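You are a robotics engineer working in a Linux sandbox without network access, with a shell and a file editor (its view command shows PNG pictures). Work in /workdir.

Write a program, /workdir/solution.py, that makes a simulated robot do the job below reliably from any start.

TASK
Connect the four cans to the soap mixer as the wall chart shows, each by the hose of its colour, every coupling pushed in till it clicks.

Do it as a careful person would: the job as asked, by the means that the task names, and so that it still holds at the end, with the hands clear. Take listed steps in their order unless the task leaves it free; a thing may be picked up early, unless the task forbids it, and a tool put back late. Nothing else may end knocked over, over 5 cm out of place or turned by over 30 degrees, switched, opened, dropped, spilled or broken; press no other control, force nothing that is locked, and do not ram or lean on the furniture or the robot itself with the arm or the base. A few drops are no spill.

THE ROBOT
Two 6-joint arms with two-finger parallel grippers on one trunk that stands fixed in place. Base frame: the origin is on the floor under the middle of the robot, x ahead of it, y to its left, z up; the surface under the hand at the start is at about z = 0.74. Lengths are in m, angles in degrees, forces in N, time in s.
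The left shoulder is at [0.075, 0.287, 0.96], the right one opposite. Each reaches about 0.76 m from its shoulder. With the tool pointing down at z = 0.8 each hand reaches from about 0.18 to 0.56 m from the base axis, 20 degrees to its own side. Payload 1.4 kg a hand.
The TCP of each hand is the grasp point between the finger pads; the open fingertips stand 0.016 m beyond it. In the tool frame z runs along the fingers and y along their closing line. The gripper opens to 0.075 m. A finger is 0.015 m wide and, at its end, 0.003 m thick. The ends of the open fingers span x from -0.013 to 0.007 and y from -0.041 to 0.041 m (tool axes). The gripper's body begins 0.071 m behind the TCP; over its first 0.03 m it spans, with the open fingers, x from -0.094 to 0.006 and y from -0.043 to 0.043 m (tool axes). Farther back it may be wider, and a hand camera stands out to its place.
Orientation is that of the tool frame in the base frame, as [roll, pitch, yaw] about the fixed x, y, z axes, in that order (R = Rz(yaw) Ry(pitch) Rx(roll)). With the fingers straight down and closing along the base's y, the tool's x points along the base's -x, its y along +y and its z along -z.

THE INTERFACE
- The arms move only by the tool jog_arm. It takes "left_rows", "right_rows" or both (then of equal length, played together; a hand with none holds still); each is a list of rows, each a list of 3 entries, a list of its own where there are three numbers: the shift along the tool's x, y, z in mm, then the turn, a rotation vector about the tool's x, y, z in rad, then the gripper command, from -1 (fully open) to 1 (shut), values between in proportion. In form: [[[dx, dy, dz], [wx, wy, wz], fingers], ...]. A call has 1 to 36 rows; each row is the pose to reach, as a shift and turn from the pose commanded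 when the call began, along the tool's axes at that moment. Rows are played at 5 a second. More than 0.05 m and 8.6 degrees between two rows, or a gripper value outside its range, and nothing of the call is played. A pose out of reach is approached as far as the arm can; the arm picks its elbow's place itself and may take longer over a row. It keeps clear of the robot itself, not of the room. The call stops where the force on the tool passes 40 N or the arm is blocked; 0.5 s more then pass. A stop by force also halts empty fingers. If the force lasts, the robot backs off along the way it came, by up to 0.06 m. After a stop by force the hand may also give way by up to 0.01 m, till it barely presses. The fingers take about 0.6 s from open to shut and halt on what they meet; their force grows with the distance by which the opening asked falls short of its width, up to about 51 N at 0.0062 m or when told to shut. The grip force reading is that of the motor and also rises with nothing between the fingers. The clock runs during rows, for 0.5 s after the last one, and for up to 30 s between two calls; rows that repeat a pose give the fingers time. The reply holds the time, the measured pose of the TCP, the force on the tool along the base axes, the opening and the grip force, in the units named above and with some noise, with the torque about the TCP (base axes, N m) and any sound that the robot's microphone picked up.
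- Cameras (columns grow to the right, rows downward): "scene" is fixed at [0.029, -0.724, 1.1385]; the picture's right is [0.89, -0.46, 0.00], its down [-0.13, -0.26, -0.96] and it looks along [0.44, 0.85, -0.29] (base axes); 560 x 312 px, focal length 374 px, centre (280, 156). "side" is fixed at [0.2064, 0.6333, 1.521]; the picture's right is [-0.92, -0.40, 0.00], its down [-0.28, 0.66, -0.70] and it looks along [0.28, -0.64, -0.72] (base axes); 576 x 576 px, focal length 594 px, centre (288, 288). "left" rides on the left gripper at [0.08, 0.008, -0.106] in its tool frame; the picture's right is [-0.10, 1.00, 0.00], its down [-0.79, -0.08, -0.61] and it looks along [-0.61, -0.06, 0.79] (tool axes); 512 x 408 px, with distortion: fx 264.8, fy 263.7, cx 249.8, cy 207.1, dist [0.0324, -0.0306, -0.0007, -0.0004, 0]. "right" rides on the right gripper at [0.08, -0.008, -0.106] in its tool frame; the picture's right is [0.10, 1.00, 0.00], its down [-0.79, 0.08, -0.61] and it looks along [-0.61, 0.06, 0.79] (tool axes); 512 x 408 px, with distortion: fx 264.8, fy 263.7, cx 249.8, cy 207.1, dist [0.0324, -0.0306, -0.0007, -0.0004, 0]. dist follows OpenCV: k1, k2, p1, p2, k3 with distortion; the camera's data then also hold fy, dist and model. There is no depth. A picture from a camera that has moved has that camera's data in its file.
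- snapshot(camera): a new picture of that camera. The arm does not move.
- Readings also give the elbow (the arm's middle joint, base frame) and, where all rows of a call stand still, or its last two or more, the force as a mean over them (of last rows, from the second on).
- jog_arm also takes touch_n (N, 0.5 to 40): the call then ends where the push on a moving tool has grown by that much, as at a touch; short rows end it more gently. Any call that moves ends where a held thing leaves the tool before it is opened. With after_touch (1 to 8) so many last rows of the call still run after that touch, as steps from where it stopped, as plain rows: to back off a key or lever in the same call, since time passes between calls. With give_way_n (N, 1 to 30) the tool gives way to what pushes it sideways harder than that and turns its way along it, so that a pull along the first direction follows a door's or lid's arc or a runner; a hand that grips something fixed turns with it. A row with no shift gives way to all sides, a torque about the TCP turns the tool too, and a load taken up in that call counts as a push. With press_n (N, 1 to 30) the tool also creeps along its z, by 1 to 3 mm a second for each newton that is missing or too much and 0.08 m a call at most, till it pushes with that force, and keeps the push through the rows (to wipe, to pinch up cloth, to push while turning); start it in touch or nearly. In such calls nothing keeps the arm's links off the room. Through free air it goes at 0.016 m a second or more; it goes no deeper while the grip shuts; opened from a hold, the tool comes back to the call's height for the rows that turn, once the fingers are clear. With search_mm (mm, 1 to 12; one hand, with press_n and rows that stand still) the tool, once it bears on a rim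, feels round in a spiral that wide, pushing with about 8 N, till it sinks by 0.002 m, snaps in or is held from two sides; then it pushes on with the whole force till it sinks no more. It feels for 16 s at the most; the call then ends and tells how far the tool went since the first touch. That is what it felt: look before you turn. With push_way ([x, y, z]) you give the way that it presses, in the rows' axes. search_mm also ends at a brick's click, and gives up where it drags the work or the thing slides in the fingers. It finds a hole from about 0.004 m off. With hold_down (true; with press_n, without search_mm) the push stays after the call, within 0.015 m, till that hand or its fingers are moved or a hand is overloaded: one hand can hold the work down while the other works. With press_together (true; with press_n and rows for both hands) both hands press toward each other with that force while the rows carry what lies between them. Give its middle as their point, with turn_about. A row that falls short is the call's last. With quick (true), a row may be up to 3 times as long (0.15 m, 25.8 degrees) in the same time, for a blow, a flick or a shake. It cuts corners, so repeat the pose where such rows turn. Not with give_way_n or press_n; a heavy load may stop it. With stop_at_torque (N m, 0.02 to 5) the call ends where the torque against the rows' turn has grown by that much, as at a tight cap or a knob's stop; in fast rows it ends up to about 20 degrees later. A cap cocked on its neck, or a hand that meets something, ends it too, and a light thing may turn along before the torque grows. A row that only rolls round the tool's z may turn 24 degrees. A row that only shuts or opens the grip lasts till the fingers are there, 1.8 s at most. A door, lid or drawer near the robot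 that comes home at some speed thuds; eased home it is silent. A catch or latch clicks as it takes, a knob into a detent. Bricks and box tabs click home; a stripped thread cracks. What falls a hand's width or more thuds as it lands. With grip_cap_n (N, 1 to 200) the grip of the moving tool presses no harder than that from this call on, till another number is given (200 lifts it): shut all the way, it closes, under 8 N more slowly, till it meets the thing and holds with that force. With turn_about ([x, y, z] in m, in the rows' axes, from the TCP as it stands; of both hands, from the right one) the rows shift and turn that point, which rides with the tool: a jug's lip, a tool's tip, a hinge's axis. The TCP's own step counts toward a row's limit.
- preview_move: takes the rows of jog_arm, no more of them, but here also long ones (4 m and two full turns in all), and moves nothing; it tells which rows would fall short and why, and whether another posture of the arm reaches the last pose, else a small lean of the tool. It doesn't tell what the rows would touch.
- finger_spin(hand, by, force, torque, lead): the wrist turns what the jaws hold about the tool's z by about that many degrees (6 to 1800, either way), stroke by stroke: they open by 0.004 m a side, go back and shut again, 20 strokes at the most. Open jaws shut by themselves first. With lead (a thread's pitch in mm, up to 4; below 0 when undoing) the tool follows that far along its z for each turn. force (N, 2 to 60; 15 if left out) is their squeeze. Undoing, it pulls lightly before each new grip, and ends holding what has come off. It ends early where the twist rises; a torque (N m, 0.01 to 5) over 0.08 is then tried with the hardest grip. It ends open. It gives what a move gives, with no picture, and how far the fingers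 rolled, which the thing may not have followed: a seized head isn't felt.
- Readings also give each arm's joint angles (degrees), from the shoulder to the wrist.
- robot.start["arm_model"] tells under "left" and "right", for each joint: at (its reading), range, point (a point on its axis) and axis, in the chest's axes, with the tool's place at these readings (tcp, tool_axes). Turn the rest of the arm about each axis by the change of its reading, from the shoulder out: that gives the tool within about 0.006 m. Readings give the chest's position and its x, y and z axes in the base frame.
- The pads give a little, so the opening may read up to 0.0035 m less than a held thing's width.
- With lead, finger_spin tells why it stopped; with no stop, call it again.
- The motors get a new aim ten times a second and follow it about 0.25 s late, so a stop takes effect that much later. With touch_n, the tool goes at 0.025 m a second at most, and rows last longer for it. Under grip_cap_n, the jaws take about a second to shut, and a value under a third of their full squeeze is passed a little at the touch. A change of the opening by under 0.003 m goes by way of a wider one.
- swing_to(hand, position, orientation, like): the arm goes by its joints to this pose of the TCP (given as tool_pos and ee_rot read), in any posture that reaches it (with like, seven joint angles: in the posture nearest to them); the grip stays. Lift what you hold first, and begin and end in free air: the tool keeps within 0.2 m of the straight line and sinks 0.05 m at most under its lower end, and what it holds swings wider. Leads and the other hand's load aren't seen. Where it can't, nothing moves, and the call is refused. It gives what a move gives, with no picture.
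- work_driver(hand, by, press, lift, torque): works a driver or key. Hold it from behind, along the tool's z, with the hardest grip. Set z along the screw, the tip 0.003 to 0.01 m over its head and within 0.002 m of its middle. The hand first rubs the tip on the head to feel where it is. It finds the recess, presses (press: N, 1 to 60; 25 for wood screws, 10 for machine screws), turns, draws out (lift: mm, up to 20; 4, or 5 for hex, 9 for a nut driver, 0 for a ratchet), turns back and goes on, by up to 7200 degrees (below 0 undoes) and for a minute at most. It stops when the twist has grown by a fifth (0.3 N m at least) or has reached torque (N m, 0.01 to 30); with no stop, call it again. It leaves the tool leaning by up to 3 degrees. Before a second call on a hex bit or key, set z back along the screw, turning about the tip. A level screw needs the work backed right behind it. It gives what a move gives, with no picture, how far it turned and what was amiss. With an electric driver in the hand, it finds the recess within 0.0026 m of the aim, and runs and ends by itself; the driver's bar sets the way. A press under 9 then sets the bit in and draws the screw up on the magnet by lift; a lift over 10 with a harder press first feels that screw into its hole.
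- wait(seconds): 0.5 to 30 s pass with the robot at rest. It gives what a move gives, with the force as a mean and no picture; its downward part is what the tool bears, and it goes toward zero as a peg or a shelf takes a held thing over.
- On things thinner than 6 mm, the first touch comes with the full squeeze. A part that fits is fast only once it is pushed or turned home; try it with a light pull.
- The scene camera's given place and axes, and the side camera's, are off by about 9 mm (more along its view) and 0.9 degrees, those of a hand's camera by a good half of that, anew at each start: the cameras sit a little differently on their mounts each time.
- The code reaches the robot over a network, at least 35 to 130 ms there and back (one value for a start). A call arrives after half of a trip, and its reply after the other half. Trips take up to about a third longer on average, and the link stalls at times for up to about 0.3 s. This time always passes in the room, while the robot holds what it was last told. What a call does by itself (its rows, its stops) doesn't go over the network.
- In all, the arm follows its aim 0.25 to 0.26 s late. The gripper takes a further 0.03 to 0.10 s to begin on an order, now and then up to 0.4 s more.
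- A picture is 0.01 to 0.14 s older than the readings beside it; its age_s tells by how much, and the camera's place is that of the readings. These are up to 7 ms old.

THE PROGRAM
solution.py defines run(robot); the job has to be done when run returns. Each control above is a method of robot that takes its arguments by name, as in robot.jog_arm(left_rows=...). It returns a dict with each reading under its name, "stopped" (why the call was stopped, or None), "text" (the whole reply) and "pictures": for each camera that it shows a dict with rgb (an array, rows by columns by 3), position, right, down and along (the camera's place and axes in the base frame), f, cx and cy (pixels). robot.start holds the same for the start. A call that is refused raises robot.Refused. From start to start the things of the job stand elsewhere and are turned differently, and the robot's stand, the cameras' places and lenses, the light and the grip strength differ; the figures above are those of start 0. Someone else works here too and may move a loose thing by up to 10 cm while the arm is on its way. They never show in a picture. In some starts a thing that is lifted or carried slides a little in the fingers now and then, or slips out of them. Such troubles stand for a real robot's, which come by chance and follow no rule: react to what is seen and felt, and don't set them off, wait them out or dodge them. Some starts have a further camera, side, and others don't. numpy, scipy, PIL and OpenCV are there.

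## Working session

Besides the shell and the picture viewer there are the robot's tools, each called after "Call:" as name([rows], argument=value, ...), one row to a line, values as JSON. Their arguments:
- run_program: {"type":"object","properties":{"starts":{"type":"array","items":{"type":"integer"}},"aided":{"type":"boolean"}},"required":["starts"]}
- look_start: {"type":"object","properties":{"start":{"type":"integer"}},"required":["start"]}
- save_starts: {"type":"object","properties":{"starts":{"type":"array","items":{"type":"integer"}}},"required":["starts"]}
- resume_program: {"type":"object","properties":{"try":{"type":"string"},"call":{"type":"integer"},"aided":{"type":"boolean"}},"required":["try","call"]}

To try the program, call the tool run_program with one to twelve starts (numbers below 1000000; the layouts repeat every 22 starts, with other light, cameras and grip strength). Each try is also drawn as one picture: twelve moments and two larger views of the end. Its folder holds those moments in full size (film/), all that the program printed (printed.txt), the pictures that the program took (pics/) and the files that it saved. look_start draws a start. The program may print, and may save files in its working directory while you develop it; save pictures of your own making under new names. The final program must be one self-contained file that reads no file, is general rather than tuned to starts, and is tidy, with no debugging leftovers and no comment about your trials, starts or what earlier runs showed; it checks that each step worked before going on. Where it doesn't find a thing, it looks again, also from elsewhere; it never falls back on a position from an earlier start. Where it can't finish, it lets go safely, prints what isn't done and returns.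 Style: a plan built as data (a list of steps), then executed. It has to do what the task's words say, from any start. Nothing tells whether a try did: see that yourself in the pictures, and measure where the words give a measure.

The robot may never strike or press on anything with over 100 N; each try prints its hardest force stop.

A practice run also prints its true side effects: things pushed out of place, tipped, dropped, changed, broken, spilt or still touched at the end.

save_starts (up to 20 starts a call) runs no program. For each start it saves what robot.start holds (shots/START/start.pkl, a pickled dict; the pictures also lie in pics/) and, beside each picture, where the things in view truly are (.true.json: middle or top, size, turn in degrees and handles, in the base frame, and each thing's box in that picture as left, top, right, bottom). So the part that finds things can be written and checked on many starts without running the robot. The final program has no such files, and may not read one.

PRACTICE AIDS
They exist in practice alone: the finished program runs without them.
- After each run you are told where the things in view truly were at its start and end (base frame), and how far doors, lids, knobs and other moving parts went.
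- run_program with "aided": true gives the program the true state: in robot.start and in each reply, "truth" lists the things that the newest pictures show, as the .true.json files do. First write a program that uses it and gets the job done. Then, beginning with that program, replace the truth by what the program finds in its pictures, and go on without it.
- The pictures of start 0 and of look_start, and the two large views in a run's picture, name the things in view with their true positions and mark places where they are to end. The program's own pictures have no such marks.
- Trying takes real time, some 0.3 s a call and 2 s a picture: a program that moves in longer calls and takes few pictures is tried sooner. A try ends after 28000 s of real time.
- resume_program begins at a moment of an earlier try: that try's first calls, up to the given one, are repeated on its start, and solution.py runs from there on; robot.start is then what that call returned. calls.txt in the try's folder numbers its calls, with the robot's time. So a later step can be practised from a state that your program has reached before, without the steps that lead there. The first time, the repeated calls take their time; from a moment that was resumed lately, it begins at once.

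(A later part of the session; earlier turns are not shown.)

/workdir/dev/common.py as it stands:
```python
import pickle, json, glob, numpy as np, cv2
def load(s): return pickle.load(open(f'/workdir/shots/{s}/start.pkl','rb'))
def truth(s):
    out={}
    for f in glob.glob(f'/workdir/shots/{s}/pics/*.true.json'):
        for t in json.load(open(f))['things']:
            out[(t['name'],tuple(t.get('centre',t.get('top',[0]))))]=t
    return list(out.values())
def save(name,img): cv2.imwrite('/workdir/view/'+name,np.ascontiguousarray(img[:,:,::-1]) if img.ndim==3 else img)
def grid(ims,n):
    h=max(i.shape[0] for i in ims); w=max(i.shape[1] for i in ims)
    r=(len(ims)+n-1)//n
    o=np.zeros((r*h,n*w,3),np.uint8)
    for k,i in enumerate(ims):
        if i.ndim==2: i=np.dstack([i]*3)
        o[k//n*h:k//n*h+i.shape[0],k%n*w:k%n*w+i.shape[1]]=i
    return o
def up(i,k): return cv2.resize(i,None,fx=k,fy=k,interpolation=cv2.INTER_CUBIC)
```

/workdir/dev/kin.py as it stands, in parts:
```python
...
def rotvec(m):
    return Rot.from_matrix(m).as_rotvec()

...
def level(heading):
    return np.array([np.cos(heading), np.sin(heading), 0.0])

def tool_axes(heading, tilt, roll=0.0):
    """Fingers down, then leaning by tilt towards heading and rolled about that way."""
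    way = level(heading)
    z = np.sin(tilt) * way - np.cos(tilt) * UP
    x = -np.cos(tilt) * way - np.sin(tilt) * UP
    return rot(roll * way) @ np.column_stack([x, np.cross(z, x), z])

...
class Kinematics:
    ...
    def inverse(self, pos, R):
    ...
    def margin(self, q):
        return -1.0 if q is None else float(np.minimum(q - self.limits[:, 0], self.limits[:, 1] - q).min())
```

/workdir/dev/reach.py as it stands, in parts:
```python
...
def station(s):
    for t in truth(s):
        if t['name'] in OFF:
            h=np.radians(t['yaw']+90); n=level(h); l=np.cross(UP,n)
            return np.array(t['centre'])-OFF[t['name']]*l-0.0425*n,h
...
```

```bash
cd /workdir/dev; cat > r2.py <<'E'
from reach import *
for s in range(40):
    st=station(s); print(s, None if st is None else (st[0][:2],round(np.degrees(st[1]))),end='; ')
print()
for s in range(22):
    out=[]
    for t in sorted(truth(s),key=lambda t:t['name']):
        if 'coupling' in t['name']:
            out.append(t['name'][0]+str([int(np.degrees(K[hand].margin(K[hand].inverse(np.array(t['centre']),tool_axes(np.radians(t['yaw']+90),np.radians(40)))))) for hand in K]))
    print(s,*out)
o,h=station(8); n=level(h); l=np.cross(UP,n); o[2]=0.79
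for hand in K:
  for tilt in range(30,100,10):
    row=[]
    for roll in range(-90,91,30):
        best=None
        for b in np.arange(0,0.15,0.002):
            if K[hand].margin(K[hand].inverse(o+.315*l-b*n,tool_axes(h,np.radians(tilt),np.radians(roll))))>0: best=round(float(b),3); break
        row.append(best)
    print(hand,tilt,row)
E
python3 r2.py | tail -n +8
```

```text
0 (array([ 0.544, -0.005]), 0); 1 (array([0.495, 0.145]), 0); 2 (array([0.544, 0.045]), 0); 3 (array([ 0.495, -0.005]), 0); 4 (array([0.544, 0.095]), 0); 5 (array([0.495, 0.045]), 0); 6 (array([ 0.495, -0.005]), 0); 7 (array([0.544, 0.045]), 0); 8 (array([ 0.523, -0.318]), -45); 9 (array([ 0.495, -0.005]), 0); 10 (array([ 0.544, -0.005]), 0); 11 (array([ 0.544, -0.055]), 0); 12 (array([0.495, 0.145]), 0); 13 (array([ 0.495, -0.005]), 0); 14 (array([ 0.495, -0.005]), 0); 15 (array([ 0.495, -0.055]), 0); 16 (array([0.544, 0.095]), 0); 17 (array([0.495, 0.045]), 0); 18 None; 19 (array([0.495, 0.045]), 0); 20 (array([0.544, 0.045]), 0); 21 (array([0.495, 0.045]), 0); 22 (array([ 0.545, -0.005]), 0); 23 (array([0.495, 0.145]), 0); 24 (array([0.544, 0.045]), 0); 25 (array([ 0.495, -0.005]), 0); 26 (array([0.544, 0.095]), 0); 27 (array([0.495, 0.045]), 0); 28 (array([ 0.496, -0.005]), 0); 29 (array([0.544, 0.045]), 0); 30 (array([ 0.523, -0.318]), -45); 31 (array([ 0.496, -0.005]), 0); 32 (array([ 0.544, -0.005]), 0); 33 (array([ 0.545, -0.055]), 0); 34 (array([0.495, 0.145]), 0); 35 (array([ 0.496, -0.005]), 0); 36 (array([ 0.495, -0.005]), 0); 37 (array([ 0.495, -0.055]), 0); 38 (array([0.544, 0.095]), 0); 39 (array([0.495, 0.045]), 0); 
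0 b[16, -57] b[-57, 1] g[26, -57] g[55, -13] r[4, -57] r[56, -5] y[-5, 48] y[-57, 8]
1 b[36, -57] b[59, -17] g[50, -57] g[58, -57] r[11, -57] r[46, -39] y[25, -57] y[68, -22]
2 b[28, -57] b[45, -11] g[-8, 46] g[-57, 17] r[27, -57] r[66, -27] y[35, -57] y[62, -24]
3 b[-14, 35] b[-57, 29] g[14, -57] g[42, -1] r[23, -57] r[68, -30] y[-13, 58] y[33, 5]
4 b[15, -57] b[-57, 4] g[49, -57] g[54, -26] r[30, -57] r[66, -22] y[50, -57] y[56, -31]
5 b[4, -57] b[-57, 4] g[35, -57] g[61, -21] r[-14, 59] r[50, -3] y[7, -57] y[60, -12]
6 b[12, -57] b[-57, -1] g[-20, 60] g[-57, 25] r[8, 45] r[61, -24] y[1, 22] y[63, -8]
7 b[14, -57] b[-57, 0] g[48, -57] g[52, -32] r[-3, 50] r[52, -5] y[37, -57] y[58, -30]
8 b[-57, -57] b[-57, -12] g[-57, 60] g[-57, 2] r[33, 50] r[-57, -39] y[-57, 55] y[-57, -25]
9 b[8, -57] b[41, 1] g[-12, 60] g[-57, 18] r[-24, 65] r[46, 1] y[-6, 47] y[-57, 21]
10 b[7, -57] b[-57, 8] g[-4, 31] g[-57, 15] r[-3, 55] r[41, -4] y[19, -57] y[59, -11]
11 b[-19, 56] b[-57, 39] g[-21, -57] g[-57, -4] r[-7, 54] r[43, 1] y[17, -57] y[38, -8]
12 b[50, -57] b[55, -57] g[43, -57] g[60, -23] r[15, -57] r[53, -29] y[30, -57] y[59, -28]
13 b[23, -57] b[47, -7] g[16, -57] g[28, -8] r[23, -57] r[69, -25] y[-14, 62] y[34, -1]
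14 b[0, -57] b[-57, 11] g[-7, 53] g[-57, 7] r[-29, 71] r[-57, 18] y[2, -57] y[50, 18]
15 b[2, -57] b[-57, -5] g[-23, 58] g[-57, 26] r[-25, 65] r[33, 10] y[-30, 57] y[-57, 36]
16 b[47, -57] b[54, -24] g[34, -57] g[52, -23] r[37, -57] r[63, -29] y[53, -57] y[27, -61]
17 b[19, -57] b[34, -5] g[19, -57] g[58, 14] r[-9, 56] r[56, -12] y[8, -57] y[59, -12]
18 b[17, -57] b[15, -1] g[18, -57] g[50, -7] r[-24, 61] r[-57, 19] y[14, -57] y[58, -30]
19 b[46, -57] b[59, -23] g[19, -57] g[63, -15] r[2, 19] r[66, -16] y[15, 36] y[-57, 1]
20 b[-7, -57] b[-57, 23] g[28, -57] g[35, -10] r[-3, 46] r[49, 0] y[16, -57] y[59, -10]
21 b[-7, 39] b[-57, 21] g[15, -57] g[62, -10] r[3, 45] r[63, -23] y[-7, 53] y[47, 0]
left 30 [None, None, None, None, None, 0.13, 0.14]
left 40 [None, None, None, None, 0.116, 0.098, 0.112]
left 50 [None, None, 0.148, 0.112, 0.084, 0.072, 0.088]
left 60 [None, 0.134, 0.108, 0.08, 0.06, 0.052, 0.068]
left 70 [0.128, 0.102, 0.078, 0.056, 0.042, 0.038, 0.052]
left 80 [0.098, 0.078, 0.06, 0.044, 0.034, 0.032, 0.044]
left 90 [0.074, 0.064, 0.052, 0.04, 0.034, 0.034, 0.04]
right 30 [None, None, None, None, 0.1, 0.0, 0.0]
right 40 [None, None, None, None, 0.076, 0.0, 0.0]
right 50 [None, None, None, None, 0.06, 0.0, 0.0]
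right 60 [None, None, None, None, 0.06, 0.0, 0.0]
right 70 [None, None, None, None, 0.086, 0.0, 0.0]
right 80 [None, None, None, None, None, 0.004, 0.018]
right 90 [None, None, None, None, None, None, None]
```

```bash
cd /workdir/dev; cat > lib0.py <<'E'

import pickle, time
class Rec:
    def __init__(s, robot):
        s.r=robot; s.log=[('start',{},robot.start)]; s.start=robot.start; s.Refused=robot.Refused; s.now=dict(robot.start)
    def __getattr__(s,n):
        f=getattr(s.r,n)
        def g(**kw):
            t=time.time(); out=f(**kw); s.log.append((n,kw,out)); s.now.update(out)
            print('#%d'%(len(s.log)-1),n,{k:v for k,v in kw.items() if 'rows' not in k},'t=',out.get('t'),'real %.1f'%(time.time()-t),list(out.get('pictures',{})),out.get('stopped'))
            return out
        return g
    def dump(s): pickle.dump(s.log,open('log.pkl','wb'))
def pose(r,h): return np.array(r.now[h+'_tool_pos']),Rot.from_euler('xyz',r.now[h+'_ee_rot'],degrees=True).as_matrix()
def move(r,h,p,R,g,step=0.03,hold=1,**kw):
    p0,R0=pose(r,h); d=R0.T@(np.array(p)-p0); w=rotvec(R0.T@R)
    n=max(1,int(np.ceil(max(np.linalg.norm(d)/step,np.linalg.norm(w)/0.12))))
    rows=[[(d*1000*min(1,i/n)).tolist(),(w*min(1,i/n)).tolist(),g] for i in range(1,n+1+hold)]
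    out=r.jog_arm(**{h+'_rows':rows},**kw)
    p1,R1=pose(r,h); print('   err mm',np.round((p1-p)*1000,1),'deg',np.round(np.degrees(rotvec(R1@R.T)),2),'F',out[h+'_wrist_force'],'w',out[h+'_gripper_width'],out[h+'_grip_force'])
    return out
E
cat > e1.py <<'E'

def run(robot):
    r=Rec(robot); D=np.radians
    try:
        print([a for a in dir(robot) if not a.startswith('_')])
        o=move(r,'right',[0.3,-0.3,1.0],tool_axes(0,D(20)),-1); print(o['text']); print(o.keys())
        move(r,'left',[0.36,0.1,0.95],tool_axes(0,D(40)),-1); o=r.snapshot(camera='left'); print(o['text'],o.keys())
        move(r,'left',[0.45,0.05,1.05],tool_axes(0,D(70)),-1); r.snapshot(camera='left')
        for p,g in (([0.40,0.0,0.85],-1),([0.48,0.0,0.81],-1),([0.48,0.06,0.80],-1),([0.48,0.18,0.80],-1),([0.42,0.25,0.85],-1),([0.48,0.31,0.80],-1),([0.48,0.31,0.80],0.5),([0.48,0.31,0.80],1)):
            move(r,'left',p,tool_axes(0,D(40)),g,hold=4); r.snapshot(camera='left')
        r.snapshot(camera='side'); r.snapshot(camera='scene')
        for p,g in (([0.40,-0.25,0.85],-1),([0.48,-0.19,0.80],-1),([0.48,-0.32,0.80],-1),([0.48,-0.32,0.80],1)):
            move(r,'right',p,tool_axes(0,D(40)),g,hold=4); r.snapshot(camera='right')
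        r.snapshot(camera='scene')
        for ax in (1,2,0):
          for s in (1,1,1,1,1,-1,-1,-1,-1,-1,-1):
            p,R=pose(r,'right'); d=np.zeros(3); d[ax]=0.002*s
            move(r,'right',p+d,R,1,hold=0)
    finally:
        r.dump()
E
cat kin.py lib0.py e1.py > ../solution.py
```

```text
(no output)
```

Call:
run_program(starts=[0], aided=true)

```text
start 0: the program ran to its end; ended at 62 s after 65 calls; force stops 0; side effects: none; picture: runs/003_start0/film.png
truly, at the start (base frame, m): yellow hose middle [0.36, -0.02, 0.744]; yellow coupling middle [0.35, 0.236, 0.749], turned 2.0 degrees; yellow coupling middle [0.369, -0.277, 0.749], turned -178.0 degrees; blue hose middle [0.495, 0.059, 0.744]; blue coupling middle [0.489, 0.315, 0.749], turned 1.0 degrees; blue coupling middle [0.501, -0.198, 0.749], turned -179.0 degrees; red hose middle [0.321, 0.04, 0.744]; red coupling middle [0.31, 0.297, 0.749], turned 2.0 degrees; red coupling middle [0.333, -0.216, 0.749], turned -177.0 degrees; green hose middle [0.407, 0.089, 0.744]; green coupling middle [0.419, 0.346, 0.749], turned -3.0 degrees; green coupling middle [0.395, -0.167, 0.749], turned 177.0 degrees; colour can middle [0.587, -0.19, 0.83], turned -90.0 degrees; water can middle [0.587, 0.18, 0.83], turned -90.0 degrees; soap mixer middle [0.588, -0.005, 0.826], turned -90.0 degrees; scent can middle [0.587, -0.32, 0.83], turned -90.0 degrees
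truly, at the end (base frame, m): yellow hose middle [0.36, -0.02, 0.744]; yellow coupling middle [0.35, 0.236, 0.749], turned 2.0 degrees; yellow coupling middle [0.369, -0.277, 0.749], turned -178.0 degrees; blue hose middle [0.495, 0.059, 0.744]; blue coupling middle [0.489, 0.315, 0.749], turned 1.0 degrees; blue coupling middle [0.501, -0.198, 0.749], turned -179.0 degrees; red hose middle [0.321, 0.04, 0.744]; red coupling middle [0.31, 0.297, 0.749], turned 2.0 degrees; red coupling middle [0.333, -0.216, 0.749], turned -177.0 degrees; green hose middle [0.407, 0.089, 0.744]; green coupling middle [0.419, 0.346, 0.749], turned -3.0 degrees; green coupling middle [0.395, -0.167, 0.749], turned 177.0 degrees; soap base can middle [0.587, 0.31, 0.83], turned -90.0 degrees; scent can middle [0.587, -0.32, 0.83], turned -90.0 degrees; yoke middle [0.445, -0.465, 0.755], turned -90.0 degrees; colour can middle [0.587, -0.19, 0.83], turned -90.0 degrees
mm [-0.6 -0.1 -1.6] deg [ 0.   0.1 -0.1] F [3.0, 0.9, -2.5] w 0.0 35.3
#45 jog_arm {} t= 45.7 real 0.5 [] None
   err mm [-0.3 -0.1  0.3] deg [0. 0. 0.] F [2.4, 0.5, -3.8] w 0.0 34.9
#46 jog_arm {} t= 46.5 real 0.5 [] None
   err mm [ 0.2 -0.5 -1.1] deg [ 0.   0.1 -0. ] F [0.0, 0.3, -2.5] w 0.0 36.2
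#47 jog_arm {} t= 47.4 real 0.4 [] None
   err mm [-0.2  0.   0.4] deg [-0.  -0.1  0. ] F [1.6, 0.8, -1.9] w 0.0 35.2
#48 jog_arm {} t= 48.2 real 0.4 [] None
   err mm [0.4 0.7 0.1] deg [0.  0.1 0.1] F [0.0, 0.1, -2.5] w 0.0 35.4
#49 jog_arm {} t= 49.0 real 0.4 [] None
   err mm [-1.1 -0.1  0.8] deg [ 0.   0.2 -0. ] F [2.0, 1.0, 0.8] w 0.0 35.6
#50 jog_arm {} t= 49.9 real 0.4 [] None
   err mm [0.  0.  1.6] deg [0. 0. 0.] F [-0.8, -0.3, 2.7] w 0.0 35.5
#51 jog_arm {} t= 50.7 real 0.5 [] None
   err mm [-0.1 -0.2 -0.8] deg [0. 0. 0.] F [-0.6, 0.6, 2.9] w 0.0 35.0
#52 jog_arm {} t= 51.5 real 0.4 [] None
   err mm [0.  0.5 0.8] deg [0. 0. 0.] F [0.3, 0.0, 2.8] w 0.0 35.5
#53 jog_arm {} t= 52.4 real 0.3 [] None
   err mm [-0.1  0.2 -0.6] deg [ 0.  -0.   0.1] F [0.2, 0.1, 3.2] w 0.0 35.3
#54 jog_arm {} t= 53.2 real 0.3 [] None
   err mm [-0.6 -0.4  0.5] deg [-0.   0.  -0.1] F [-0.8, 0.4, 2.3] w 0.0 35.3
#55 jog_arm {} t= 54.1 real 0.3 [] None
   err mm [-1.2 -0.2 -1.1] deg [ 0.   0.1 -0. ] F [-4.0, -0.4, 1.3] w 0.0 35.7
#56 jog_arm {} t= 54.9 real 0.3 [] None
   err mm [ 1.7  0.1 -0.1] deg [-0.  -0.2  0. ] F [-5.0, 1.4, 1.2] w 0.0 35.6
#57 jog_arm {} t= 55.7 real 0.6 [] None
   err mm [0.9 0.2 1.3] deg [-0.  -0.3  0.1] F [-4.0, 0.2, 1.6] w 0.0 35.1
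#58 jog_arm {} t= 56.6 real 0.5 [] None
   err mm [ 0.5 -0.2  0.2] deg [-0.08 -0.1  -0.06] F [-4.5, 0.3, 0.9] w 0.0 35.5
#59 jog_arm {} t= 57.4 real 0.4 [] None
   err mm [-1.1  0.3 -0.5] deg [0.08 0.1  0.06] F [-3.5, 0.3, 2.0] w 0.0 35.3
#60 jog_arm {} t= 58.3 real 0.4 [] None
   err mm [ 0.6 -0.4 -0.9] deg [0.  0.2 0. ] F [3.8, -0.9, -3.8] w 0.0 35.8
#61 jog_arm {} t= 59.1 real 0.4 [] None
   err mm [-0.6  0.5 -1.4] deg [-0.   0.3 -0. ] F [3.8, -0.4, -1.7] w 0.0 34.7
#62 jog_arm {} t= 59.9 real 0.4 [] None
   err mm [-1.3  0.4 -0.6] deg [-0.   0.2 -0. ] F [4.1, 0.1, -2.8] w 0.0 35.7
#63 jog_arm {} t= 60.8 real 0.6 [] None
   err mm [ 0.4 -0.1  0.3] deg [0. 0. 0.] F [6.2, -0.4, -2.6] w 0.0 35.1
#64 jog_arm {} t= 61.6 real 0.6 [] None
   err mm [ 0.7 -0.4  0.2] deg [-0.   0.  -0.1] F [4.8, 0.7, -1.7] w 0.0 35.1
#65 jog_arm {} t= 62.4 real 0.5 [] None
   err mm [-0.2  0.   0.5] deg [0. 0. 0.] F [4.1, 0.3, -1.3] w 0.0 35.1
```

```bash
cd /workdir; ls runs/003_start0 runs/003_start0/*/ | head -80; head -120 runs/003_start0/printed.txt | cut -c1-600
```

```text
runs/003_start0:
calls.txt
film
film.png
log.pkl
pics
printed.txt
solution.py

runs/003_start0/film/:
00_0s.png
01_6s.png
02_12s.png
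03_25s.png
04_25s.png
05_30s.png
06_35s.png
07_40s.png
08_45s.png
09_55s.png
10_60s.png
11_62s.png

runs/003_start0/pics/:
000_left.json
000_left.png
000_right.json
000_right.png
000_scene.json
000_scene.png
000_side.json
000_side.png
003_left.json
003_left.png
006_left.json
006_left.png
008_left.json
008_left.png
011_left.json
011_left.png
013_left.json
013_left.png
015_left.json
015_left.png
018_left.json
018_left.png
020_left.json
020_left.png
022_left.json
022_left.png
025_left.json
025_left.png
026_side.json
026_side.png
027_scene.json
027_scene.png
029_right.json
029_right.png
032_right.json
032_right.png
034_right.json
034_right.png
036_right.json
036_right.png
037_scene.json
037_scene.png
['Refused', 'start']
#1 jog_arm {} t= 2.2 real 1.3 [] None
   err mm [ 0.5 -0.1  0.1] deg [-0.19  0.2  -0.37] F [2.7, -0.3, 1.2] w 0.0749 0.0
t: 2.2
left_tool_pos: [0.2551, 0.0975, 1.03]
left_ee_rot: [179.5, 0.0, 179.6]
left_wrist_force: [0.4, 0.3, 0.1]
left_ft_torque: [0.04, -0.01, 0.02]
left_gripper_width: 0.0749
left_grip_force: 0.0
left_joint angles: [40.5, 10.5, 0.0, 81.7, 88.2, 90.4, 40.1]
left_elbow: [0.112, 0.2561, 1.22]
right_tool_pos: [0.3005, -0.3001, 1.0001]
right_ee_rot: [-179.8, 19.8, 179.7]
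right_wrist_force: [2.7, -0.3, 1.2]
right_ft_torque: [0.0, 0.05, -0.05]
right_gripper_width: 0.0749
right_grip_force: 0.0
right_joint angles: [0.1, -15.4, 0.0, 113.2, 62.5, 90.3, 0.4]
right_elbow: [0.01, -0.3, 1.2139]
right joints allow a turn about the tool's z of: [120.0, -130.0]
chest position: [-0.0001, 0.0001, 0.9599]
chest axes: [[1.0, 0.0, 0.0], [0.0, 1.0, 0.0], [0.0, 0.0, 1.0]]
dict_keys(['stopped', 'text', 't', 'left_tool_pos', 'left_ee_rot', 'left_wrist_force', 'left_ft_torque', 'left_gripper_width', 'left_grip_force', 'left_joint angles', 'left_elbow', 'right_tool_pos', 'right_ee_rot', 'right_wrist_force', 'right_ft_torque', 'right_gripper_width', 'right_grip_force', 'right_joint angles', 'right_elbow', "right joints allow a turn about the tool's z of", 'chest position', 'chest axes', 'truth', 'pictures'])
#2 jog_arm {} t= 4.2 real 0.7 [] None
   err mm [-0.5 -0.1 -1.6] deg [-0.31  0.5   0.24] F [2.5, -2.3, 1.5] w 0.0749 0.0
#3 snapshot {'camera': 'left'} t= None real 0.7 ['left'] None
taken dict_keys(['stopped', 'text', 'taken', 'truth', 'pictures'])
#4 jog_arm {} t= 6.2 real 0.7 [] None
   err mm [-1.9 -1.9  1.3] deg [ 0.1   0.1  -0.42] F [-3.1, 4.9, -1.4] w 0.0749 0.1
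#5 snapshot {'camera': 'left'} t= None real 0.6 ['left'] None
#6 jog_arm {} t= 9.4 real 1.2 [] None
   err mm [4.1 3.  0.7] deg [ 0.31 -0.8   0.36] F [-2.8, 3.8, -0.9] w 0.0749 0.1
#7 snapshot {'camera': 'left'} t= None real 0.6 ['left'] None
#8 jog_arm {} t= 11.6 real 0.6 [] None
   err mm [-1.7 -0.2 -0.7] deg [-0.   0.2  0.2] F [-2.1, 0.9, 1.5] w 0.0749 0.1
#9 snapshot {'camera': 'left'} t= None real 0.6 ['left'] None
#10 jog_arm {} t= 13.7 real 0.7 [] None
   err mm [ 0.1 -1.5 -2.9] deg [0.31 0.4  0.06] F [3.7, -4.1, -2.3] w 0.0749 0.0
#11 snapshot {'camera': 'left'} t= None real 0.5 ['left'] None
#12 jog_arm {} t= 16.3 real 1.3 [] None
   err mm [ 0.9  1.2 -1.5] deg [-0.   0.  -0.1] F [3.7, -1.4, -1.7] w 0.0749 0.0
#13 snapshot {'camera': 'left'} t= None real 0.6 ['left'] None
#14 jog_arm {} t= 18.7 real 0.9 [] None
   err mm [ 1.6 -1.1  1.2] deg [-0.46 -0.5   0.21] F [2.3, -0.5, -2.1] w 0.0749 0.0
#15 snapshot {'camera': 'left'} t= None real 0.6 ['left'] None
#16 jog_arm {} t= 21.1 real 0.8 [] None
   err mm [-3.  -0.7  1.4] deg [-0.   0.7 -0. ] F [-3.8, -0.6, 1.9] w 0.0749 0.0
#17 snapshot {'camera': 'left'} t= None real 0.5 ['left'] None
#18 jog_arm {} t= 22.8 real 0.5 [] None
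   err mm [ 1.4 -0.3  0.2] deg [-0.08 -0.3  -0.16] F [-3.5, 0.4, 1.3] w 0.0187 0.0
#19 snapshot {'camera': 'left'} t= None real 0.5 ['left'] None
#20 jog_arm {} t= 24.6 real 0.5 [] None
   err mm [ 1.1  0.5 -0.2] deg [-0.08 -0.2  -0.26] F [0.4, -0.5, 1.5] w 0.0 39.0
#21 snapshot {'camera': 'left'} t= None real 0.6 ['left'] None
#22 snapshot {'camera': 'side'} t= None real 0.6 ['side'] None
#23 snapshot {'camera': 'scene'} t= None real 0.5 ['scene'] None
#24 jog_arm {} t= 27.8 real 1.0 [] None
   err mm [0.1 2.  1.7] deg [0.31 0.   0.56] F [-0.5, -1.1, 1.6] w 0.0749 0.0
#25 snapshot {'camera': 'right'} t= None real 0.5 ['right'] None
#26 jog_arm {} t= 30.2 real 0.8 [] None
   err mm [-0.9 -1.3 -1.2] deg [-0.   0.1  0.3] F [-3.2, -1.5, 1.7] w 0.0749 0.0
#27 snapshot {'camera': 'right'} t= None real 0.7 ['right'] None
#28 jog_arm {} t= 32.8 real 0.8 [] None
   err mm [-1.5 -0.6 -1.4] deg [-0.23  0.   -0.99] F [2.4, -0.2, -1.6] w 0.0749 0.1
#29 snapshot {'camera': 'right'} t= None real 0.6 ['right'] None
#30 jog_arm {} t= 34.5 real 0.6 [] None
   err mm [2.3 0.6 1.5] deg [ 0.23 -0.3   0.09] F [-2.0, -0.1, -0.4] w 0.0 35.1
#31 snapshot {'camera': 'right'} t= None real 0.5 ['right'] None
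#32 snapshot {'camera': 'scene'} t= None real 0.3 ['scene'] None
#33 jog_arm {} t= 35.6 real 0.4 [] None
   err mm [ 0.1 -0.3 -0.2] deg [-0.08 -0.    0.14] F [-1.5, -0.7, -0.3] w 0.0 35.0
#34 jog_arm {} t= 36.5 real 0.3 [] None
   err mm [-0.1 -0.2  0.9] deg [ 0.  -0.1  0.3] F [1.5, -1.2, -1.9] w 0.0 34.9
#35 jog_arm {} t= 37.3 real 0.3 [] None
   err mm [ 0.2  0.1 -0.4] deg [0.08 0.   0.16] F [-1.6, -0.5, -1.2] w 0.0 35.0
#36 jog_arm {} t= 38.1 real 0.3 [] None
   err mm [0.1 0.  0.6] deg [-0.   0.   0.1] F [1.6, -0.9, -2.0] w 0.0 34.9
#37 jog_arm {} t= 39.0 real 0.4 [] None
   err mm [ 0.1  0.4 -0.1] deg [0. 0. 0.] F [3.0, -0.8, -1.5] w 0.0 35.7
#38 jog_arm {} t= 39.8 real 0.4 [] None
   err mm [-0.3  0.2 -0.2] deg [ 0.  -0.  -0.2] F [1.5, 0.4, -0.9] w 0.0 35.5
#39 jog_arm {} t= 40.7 real 0.6 [] None
   err mm [0.2 0.5 0.2] deg [-0.  -0.  -0.2] F [1.2, 0.7, -0.5] w 0.0 35.4
#40 jog_arm {} t= 41.5 real 0.3 [] None
   err mm [-0.2 -0.4  0. ] deg [-0.   0.  -0.2] F [1.5, 1.2, -0.6] w 0.0 35.2
#41 jog_arm {} t= 42.4 real 0.3 [] None
   err mm [ 0.7 -1.6  0.4] deg [-0.08  0.   -0.16] F [0.9, 0.6, -0.9] w 0.0 34.9
#42 jog_arm {} t= 43.2 real 0.3 [] None
   err mm [ 0.   1.1 -0.2] deg [-0.  -0.  -0.1] F [0.6, 0.6, 0.0] w 0.0 35.4
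#43 jog_arm {} t= 44.0 real 0.4 [] None
   err mm [-0.3 -0.3  0. ] deg [0.  0.  0.1] F [-0.2, 1.1, 0.8] w 0.0 35.7
#44 jog_arm {} t= 44.9 real 0.5 [] None
   err mm [-0.6 -0.1 -1.6] deg [ 0.   0.1 -0.1] F [3.0, 0.9, -2.5] w 0.0 35.3
#45 jog_arm {} t= 45.7 real 0.5 [] None
   err mm [-0.3 -0.1  0.3] deg [0. 0. 0.] F [2.4, 0.5, -3.8] w 0.0 34.9
#46 jog_arm {} t= 46.5 real 0.5 [] None
   err mm [ 0.2 -0.5 -1.1] deg [ 0.   0.1 -0. ] F [0.0, 0.3, -2.5] w 0.0 36.2
#47 jog_arm {} t= 47.4 real 0.4 [] None
   err mm [-0.2  0.   0.4] deg [-0.  -0.1  0. ] F [1.6, 0.8, -1.9] w 0.0 35.2
#48 jog_arm {} t= 48.2 real 0.4 [] None
   err mm [0.4 0.7 0.1] deg [0.  0.1 0.1] F [0.0, 0.1, -2.5] w 0.0 35.4
#49 jog_arm {} t= 49.0 real 0.4 [] None
   err mm [-1.1 -0.1  0.8] deg [ 0.   0.2 -0. ] F [2.0, 1.0, 0.8] w 0.0 35.6
#50 jog_arm {} t= 49.9 real 0.4 [] None
   err mm [0.  0.  1.6] deg [0. 0. 0.] F [-0.8, -0.3, 2.7] w 0.0 35.5
#51 jog_arm {} t= 50.7 real 0.5 [] None
   err mm [-0.1 -0.2 -0.8] deg [0. 0. 0.] F [-0.6, 0.6, 2.9] w 0.0 35.0
#52 jog_arm {} t= 51.5 real 0.4 [] None
   err mm [0.  0.5 0.8] deg [0. 0. 0.] F [0.3, 0.0, 2.8] w 0.0 35.5
#53 jog_arm {} t= 52.4 real 0.3 [] None
   err mm [-0.1  0.2 -0.6] deg [ 0.  -0.   0.1] F [0.2, 0.1, 3.2] w 0.0 35.3
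#54 jog_arm {} t= 53.2 real 0.3 [] None
   err mm [-0.6 -0.4  0.5] deg [-0.   0.  -0.1] F [-0.8, 0.4, 2.3] w 0.0 35.3
#55 jog_arm {} t= 54.1 real 0.3 [] None
   err mm [-1.2 -0.2 -1.1] deg [ 0.   0.1 -0. ] F [-4.0, -0.4, 1.3] w 0.0 35.7
#56 jog_arm {} t= 54.9 real 0.3 [] None
   err mm [ 1.7  0.1 -0.1] deg [-0.  -0.2  0. ] F [-5.0, 1.4, 1.2] w 0.0 35.6
#57 jog_arm {} t= 55.7 real 0.6 [] None
   err mm [0.9 0.2 1.3] deg [-0.  -0.3  0.1] F [-4.0, 0.2, 1.6] w 0.0 35.1
```

```bash
cd /workdir/dev; cat >> common.py <<'E'
def log(run): return pickle.load(open(glob.glob(f'/workdir/runs/{run:03d}_*/log.pkl')[0],'rb'))
def pics(L): return {i:next(iter(o['pictures'].values())) for i,(n,kw,o) in enumerate(L) if n=='snapshot'}
def label(i,t):
    i=i.copy(); cv2.putText(i,str(t),(4,18),0,0.6,(255,0,255),2); return i
np.set_printoptions(precision=4,suppress=True,linewidth=200)
E
python3 -c "
from common import *
P=pics(log(3))
save('a.png',grid([label(P[i]['rgb'][::-1,::-1],i) for i in (3,5,7,9,11,13,15,17,19,21,27,31)],4))
save('b.png',grid([up(P[i]['rgb'],k) for i,k in ((22,1.5),(32,2))],2))
"
```

```text
(no output)
```

View /workdir/view/a.png

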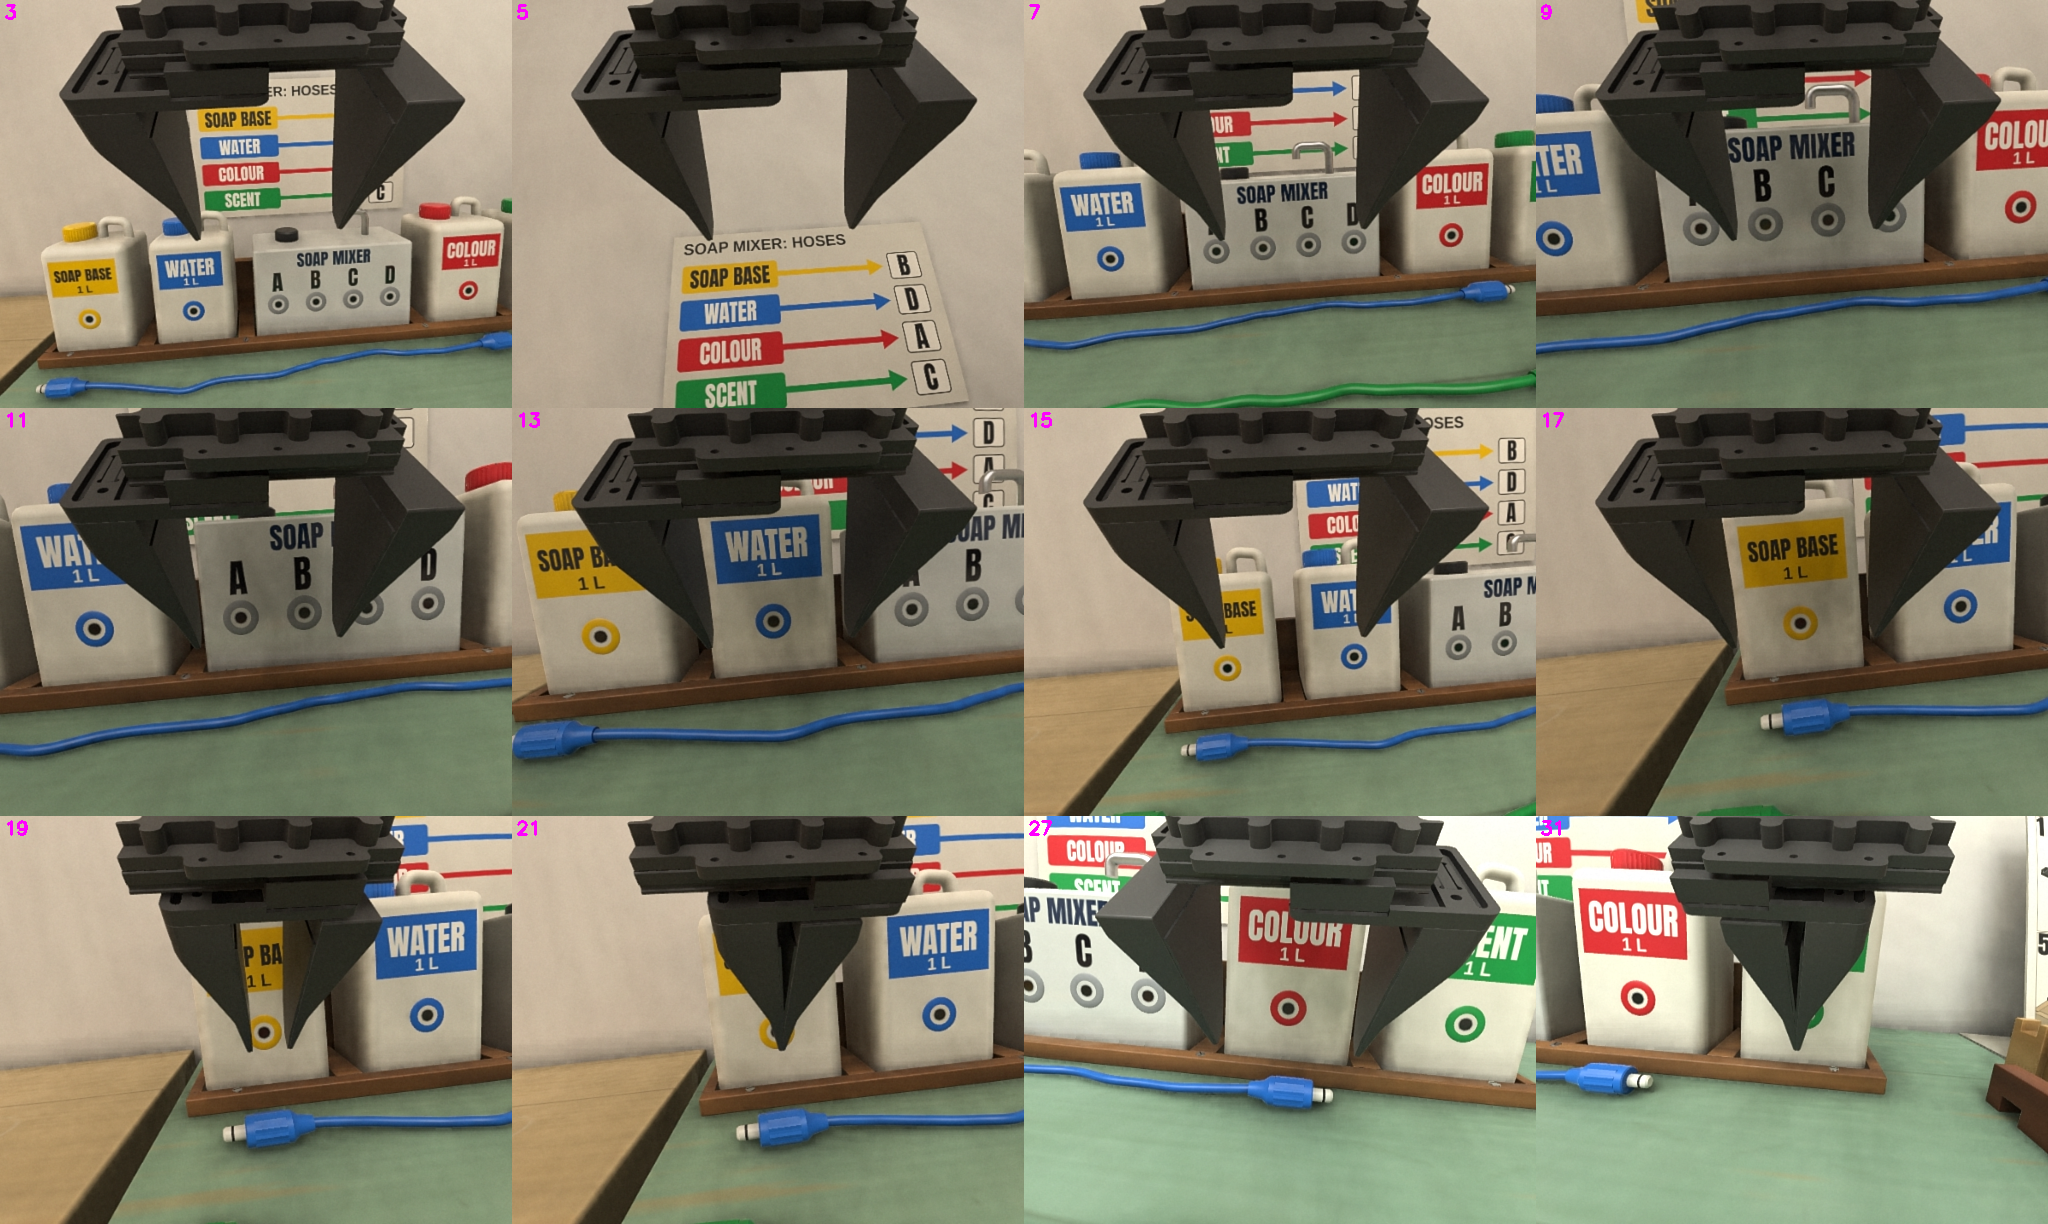

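View /workdir/view/b.png

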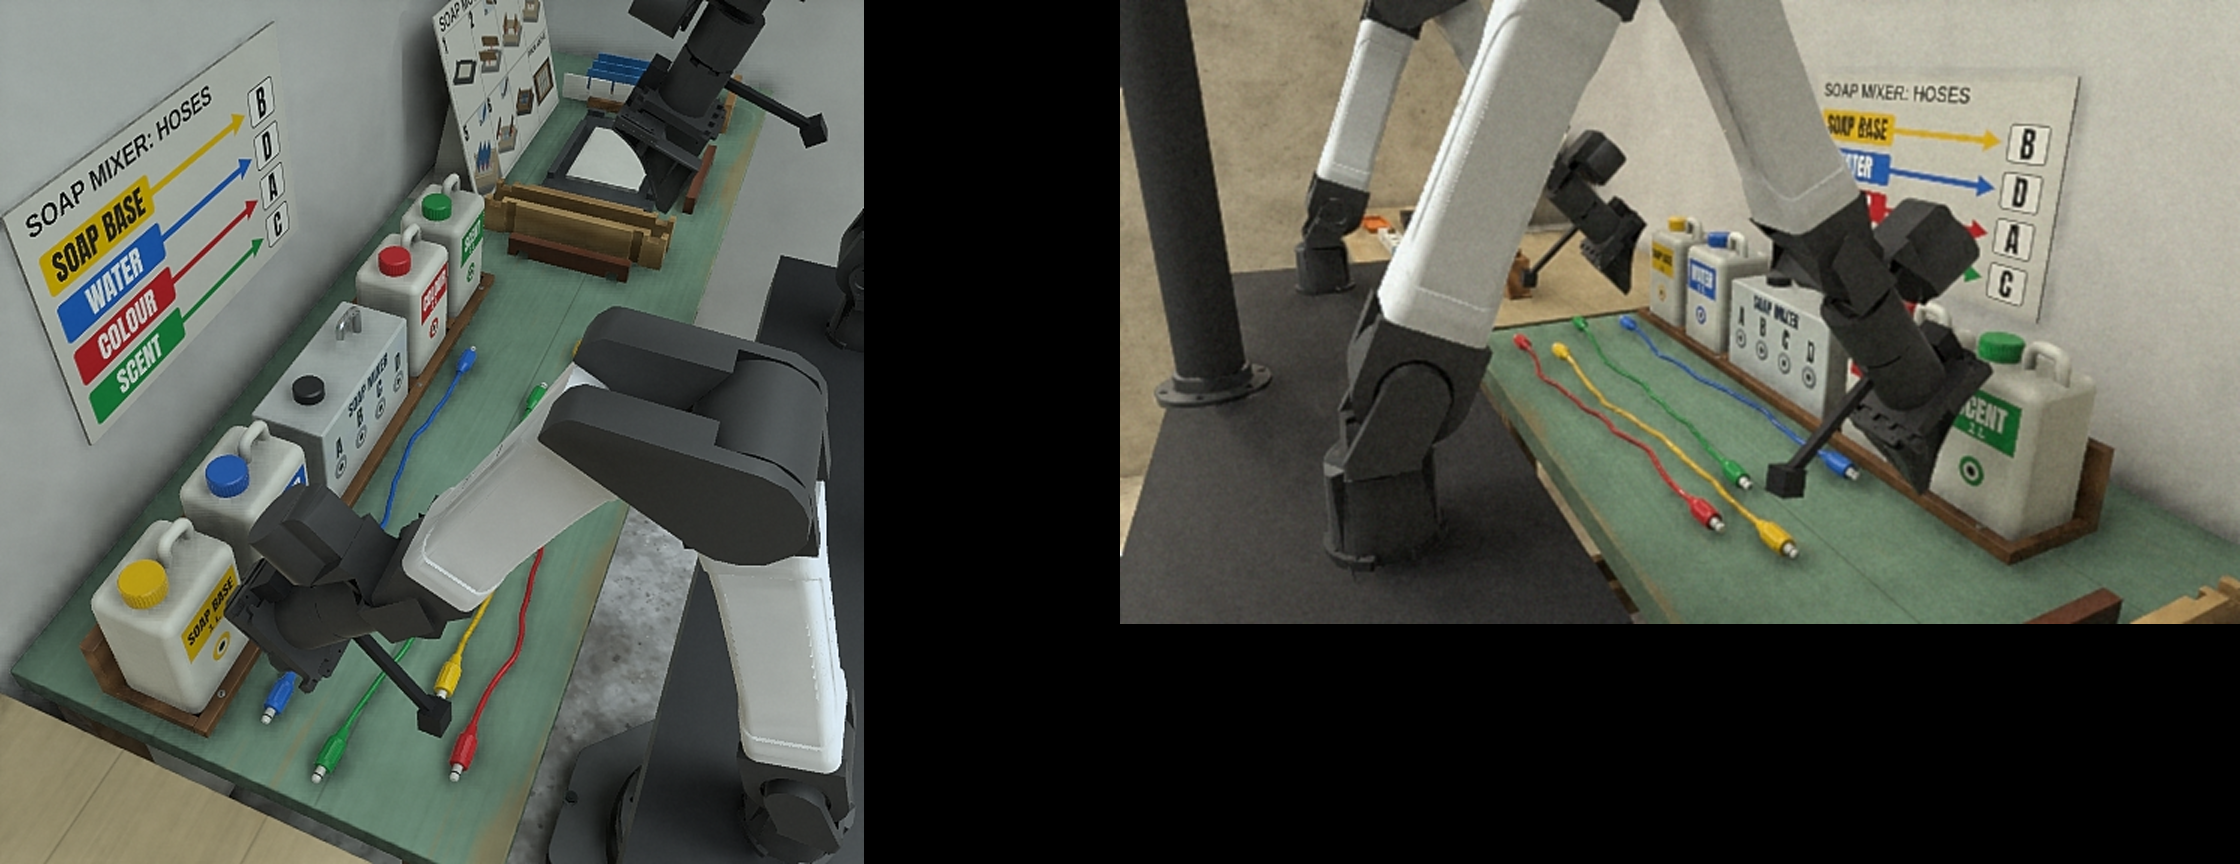

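```bash
cd /workdir/dev; python3 -c "
from common import *
P=pics(log(3))
f=lambda i,x,y,w,h,k: up(P[i]['rgb'][::-1,::-1][y:y+h,x:x+w],k)
save('a.png',grid([f(11,200,140,140,100,6),f(17,200,170,140,100,6),f(21,190,270,140,100,6),f(27,190,170,140,130,4.6)],2))
"
```

```text
(no output)
```

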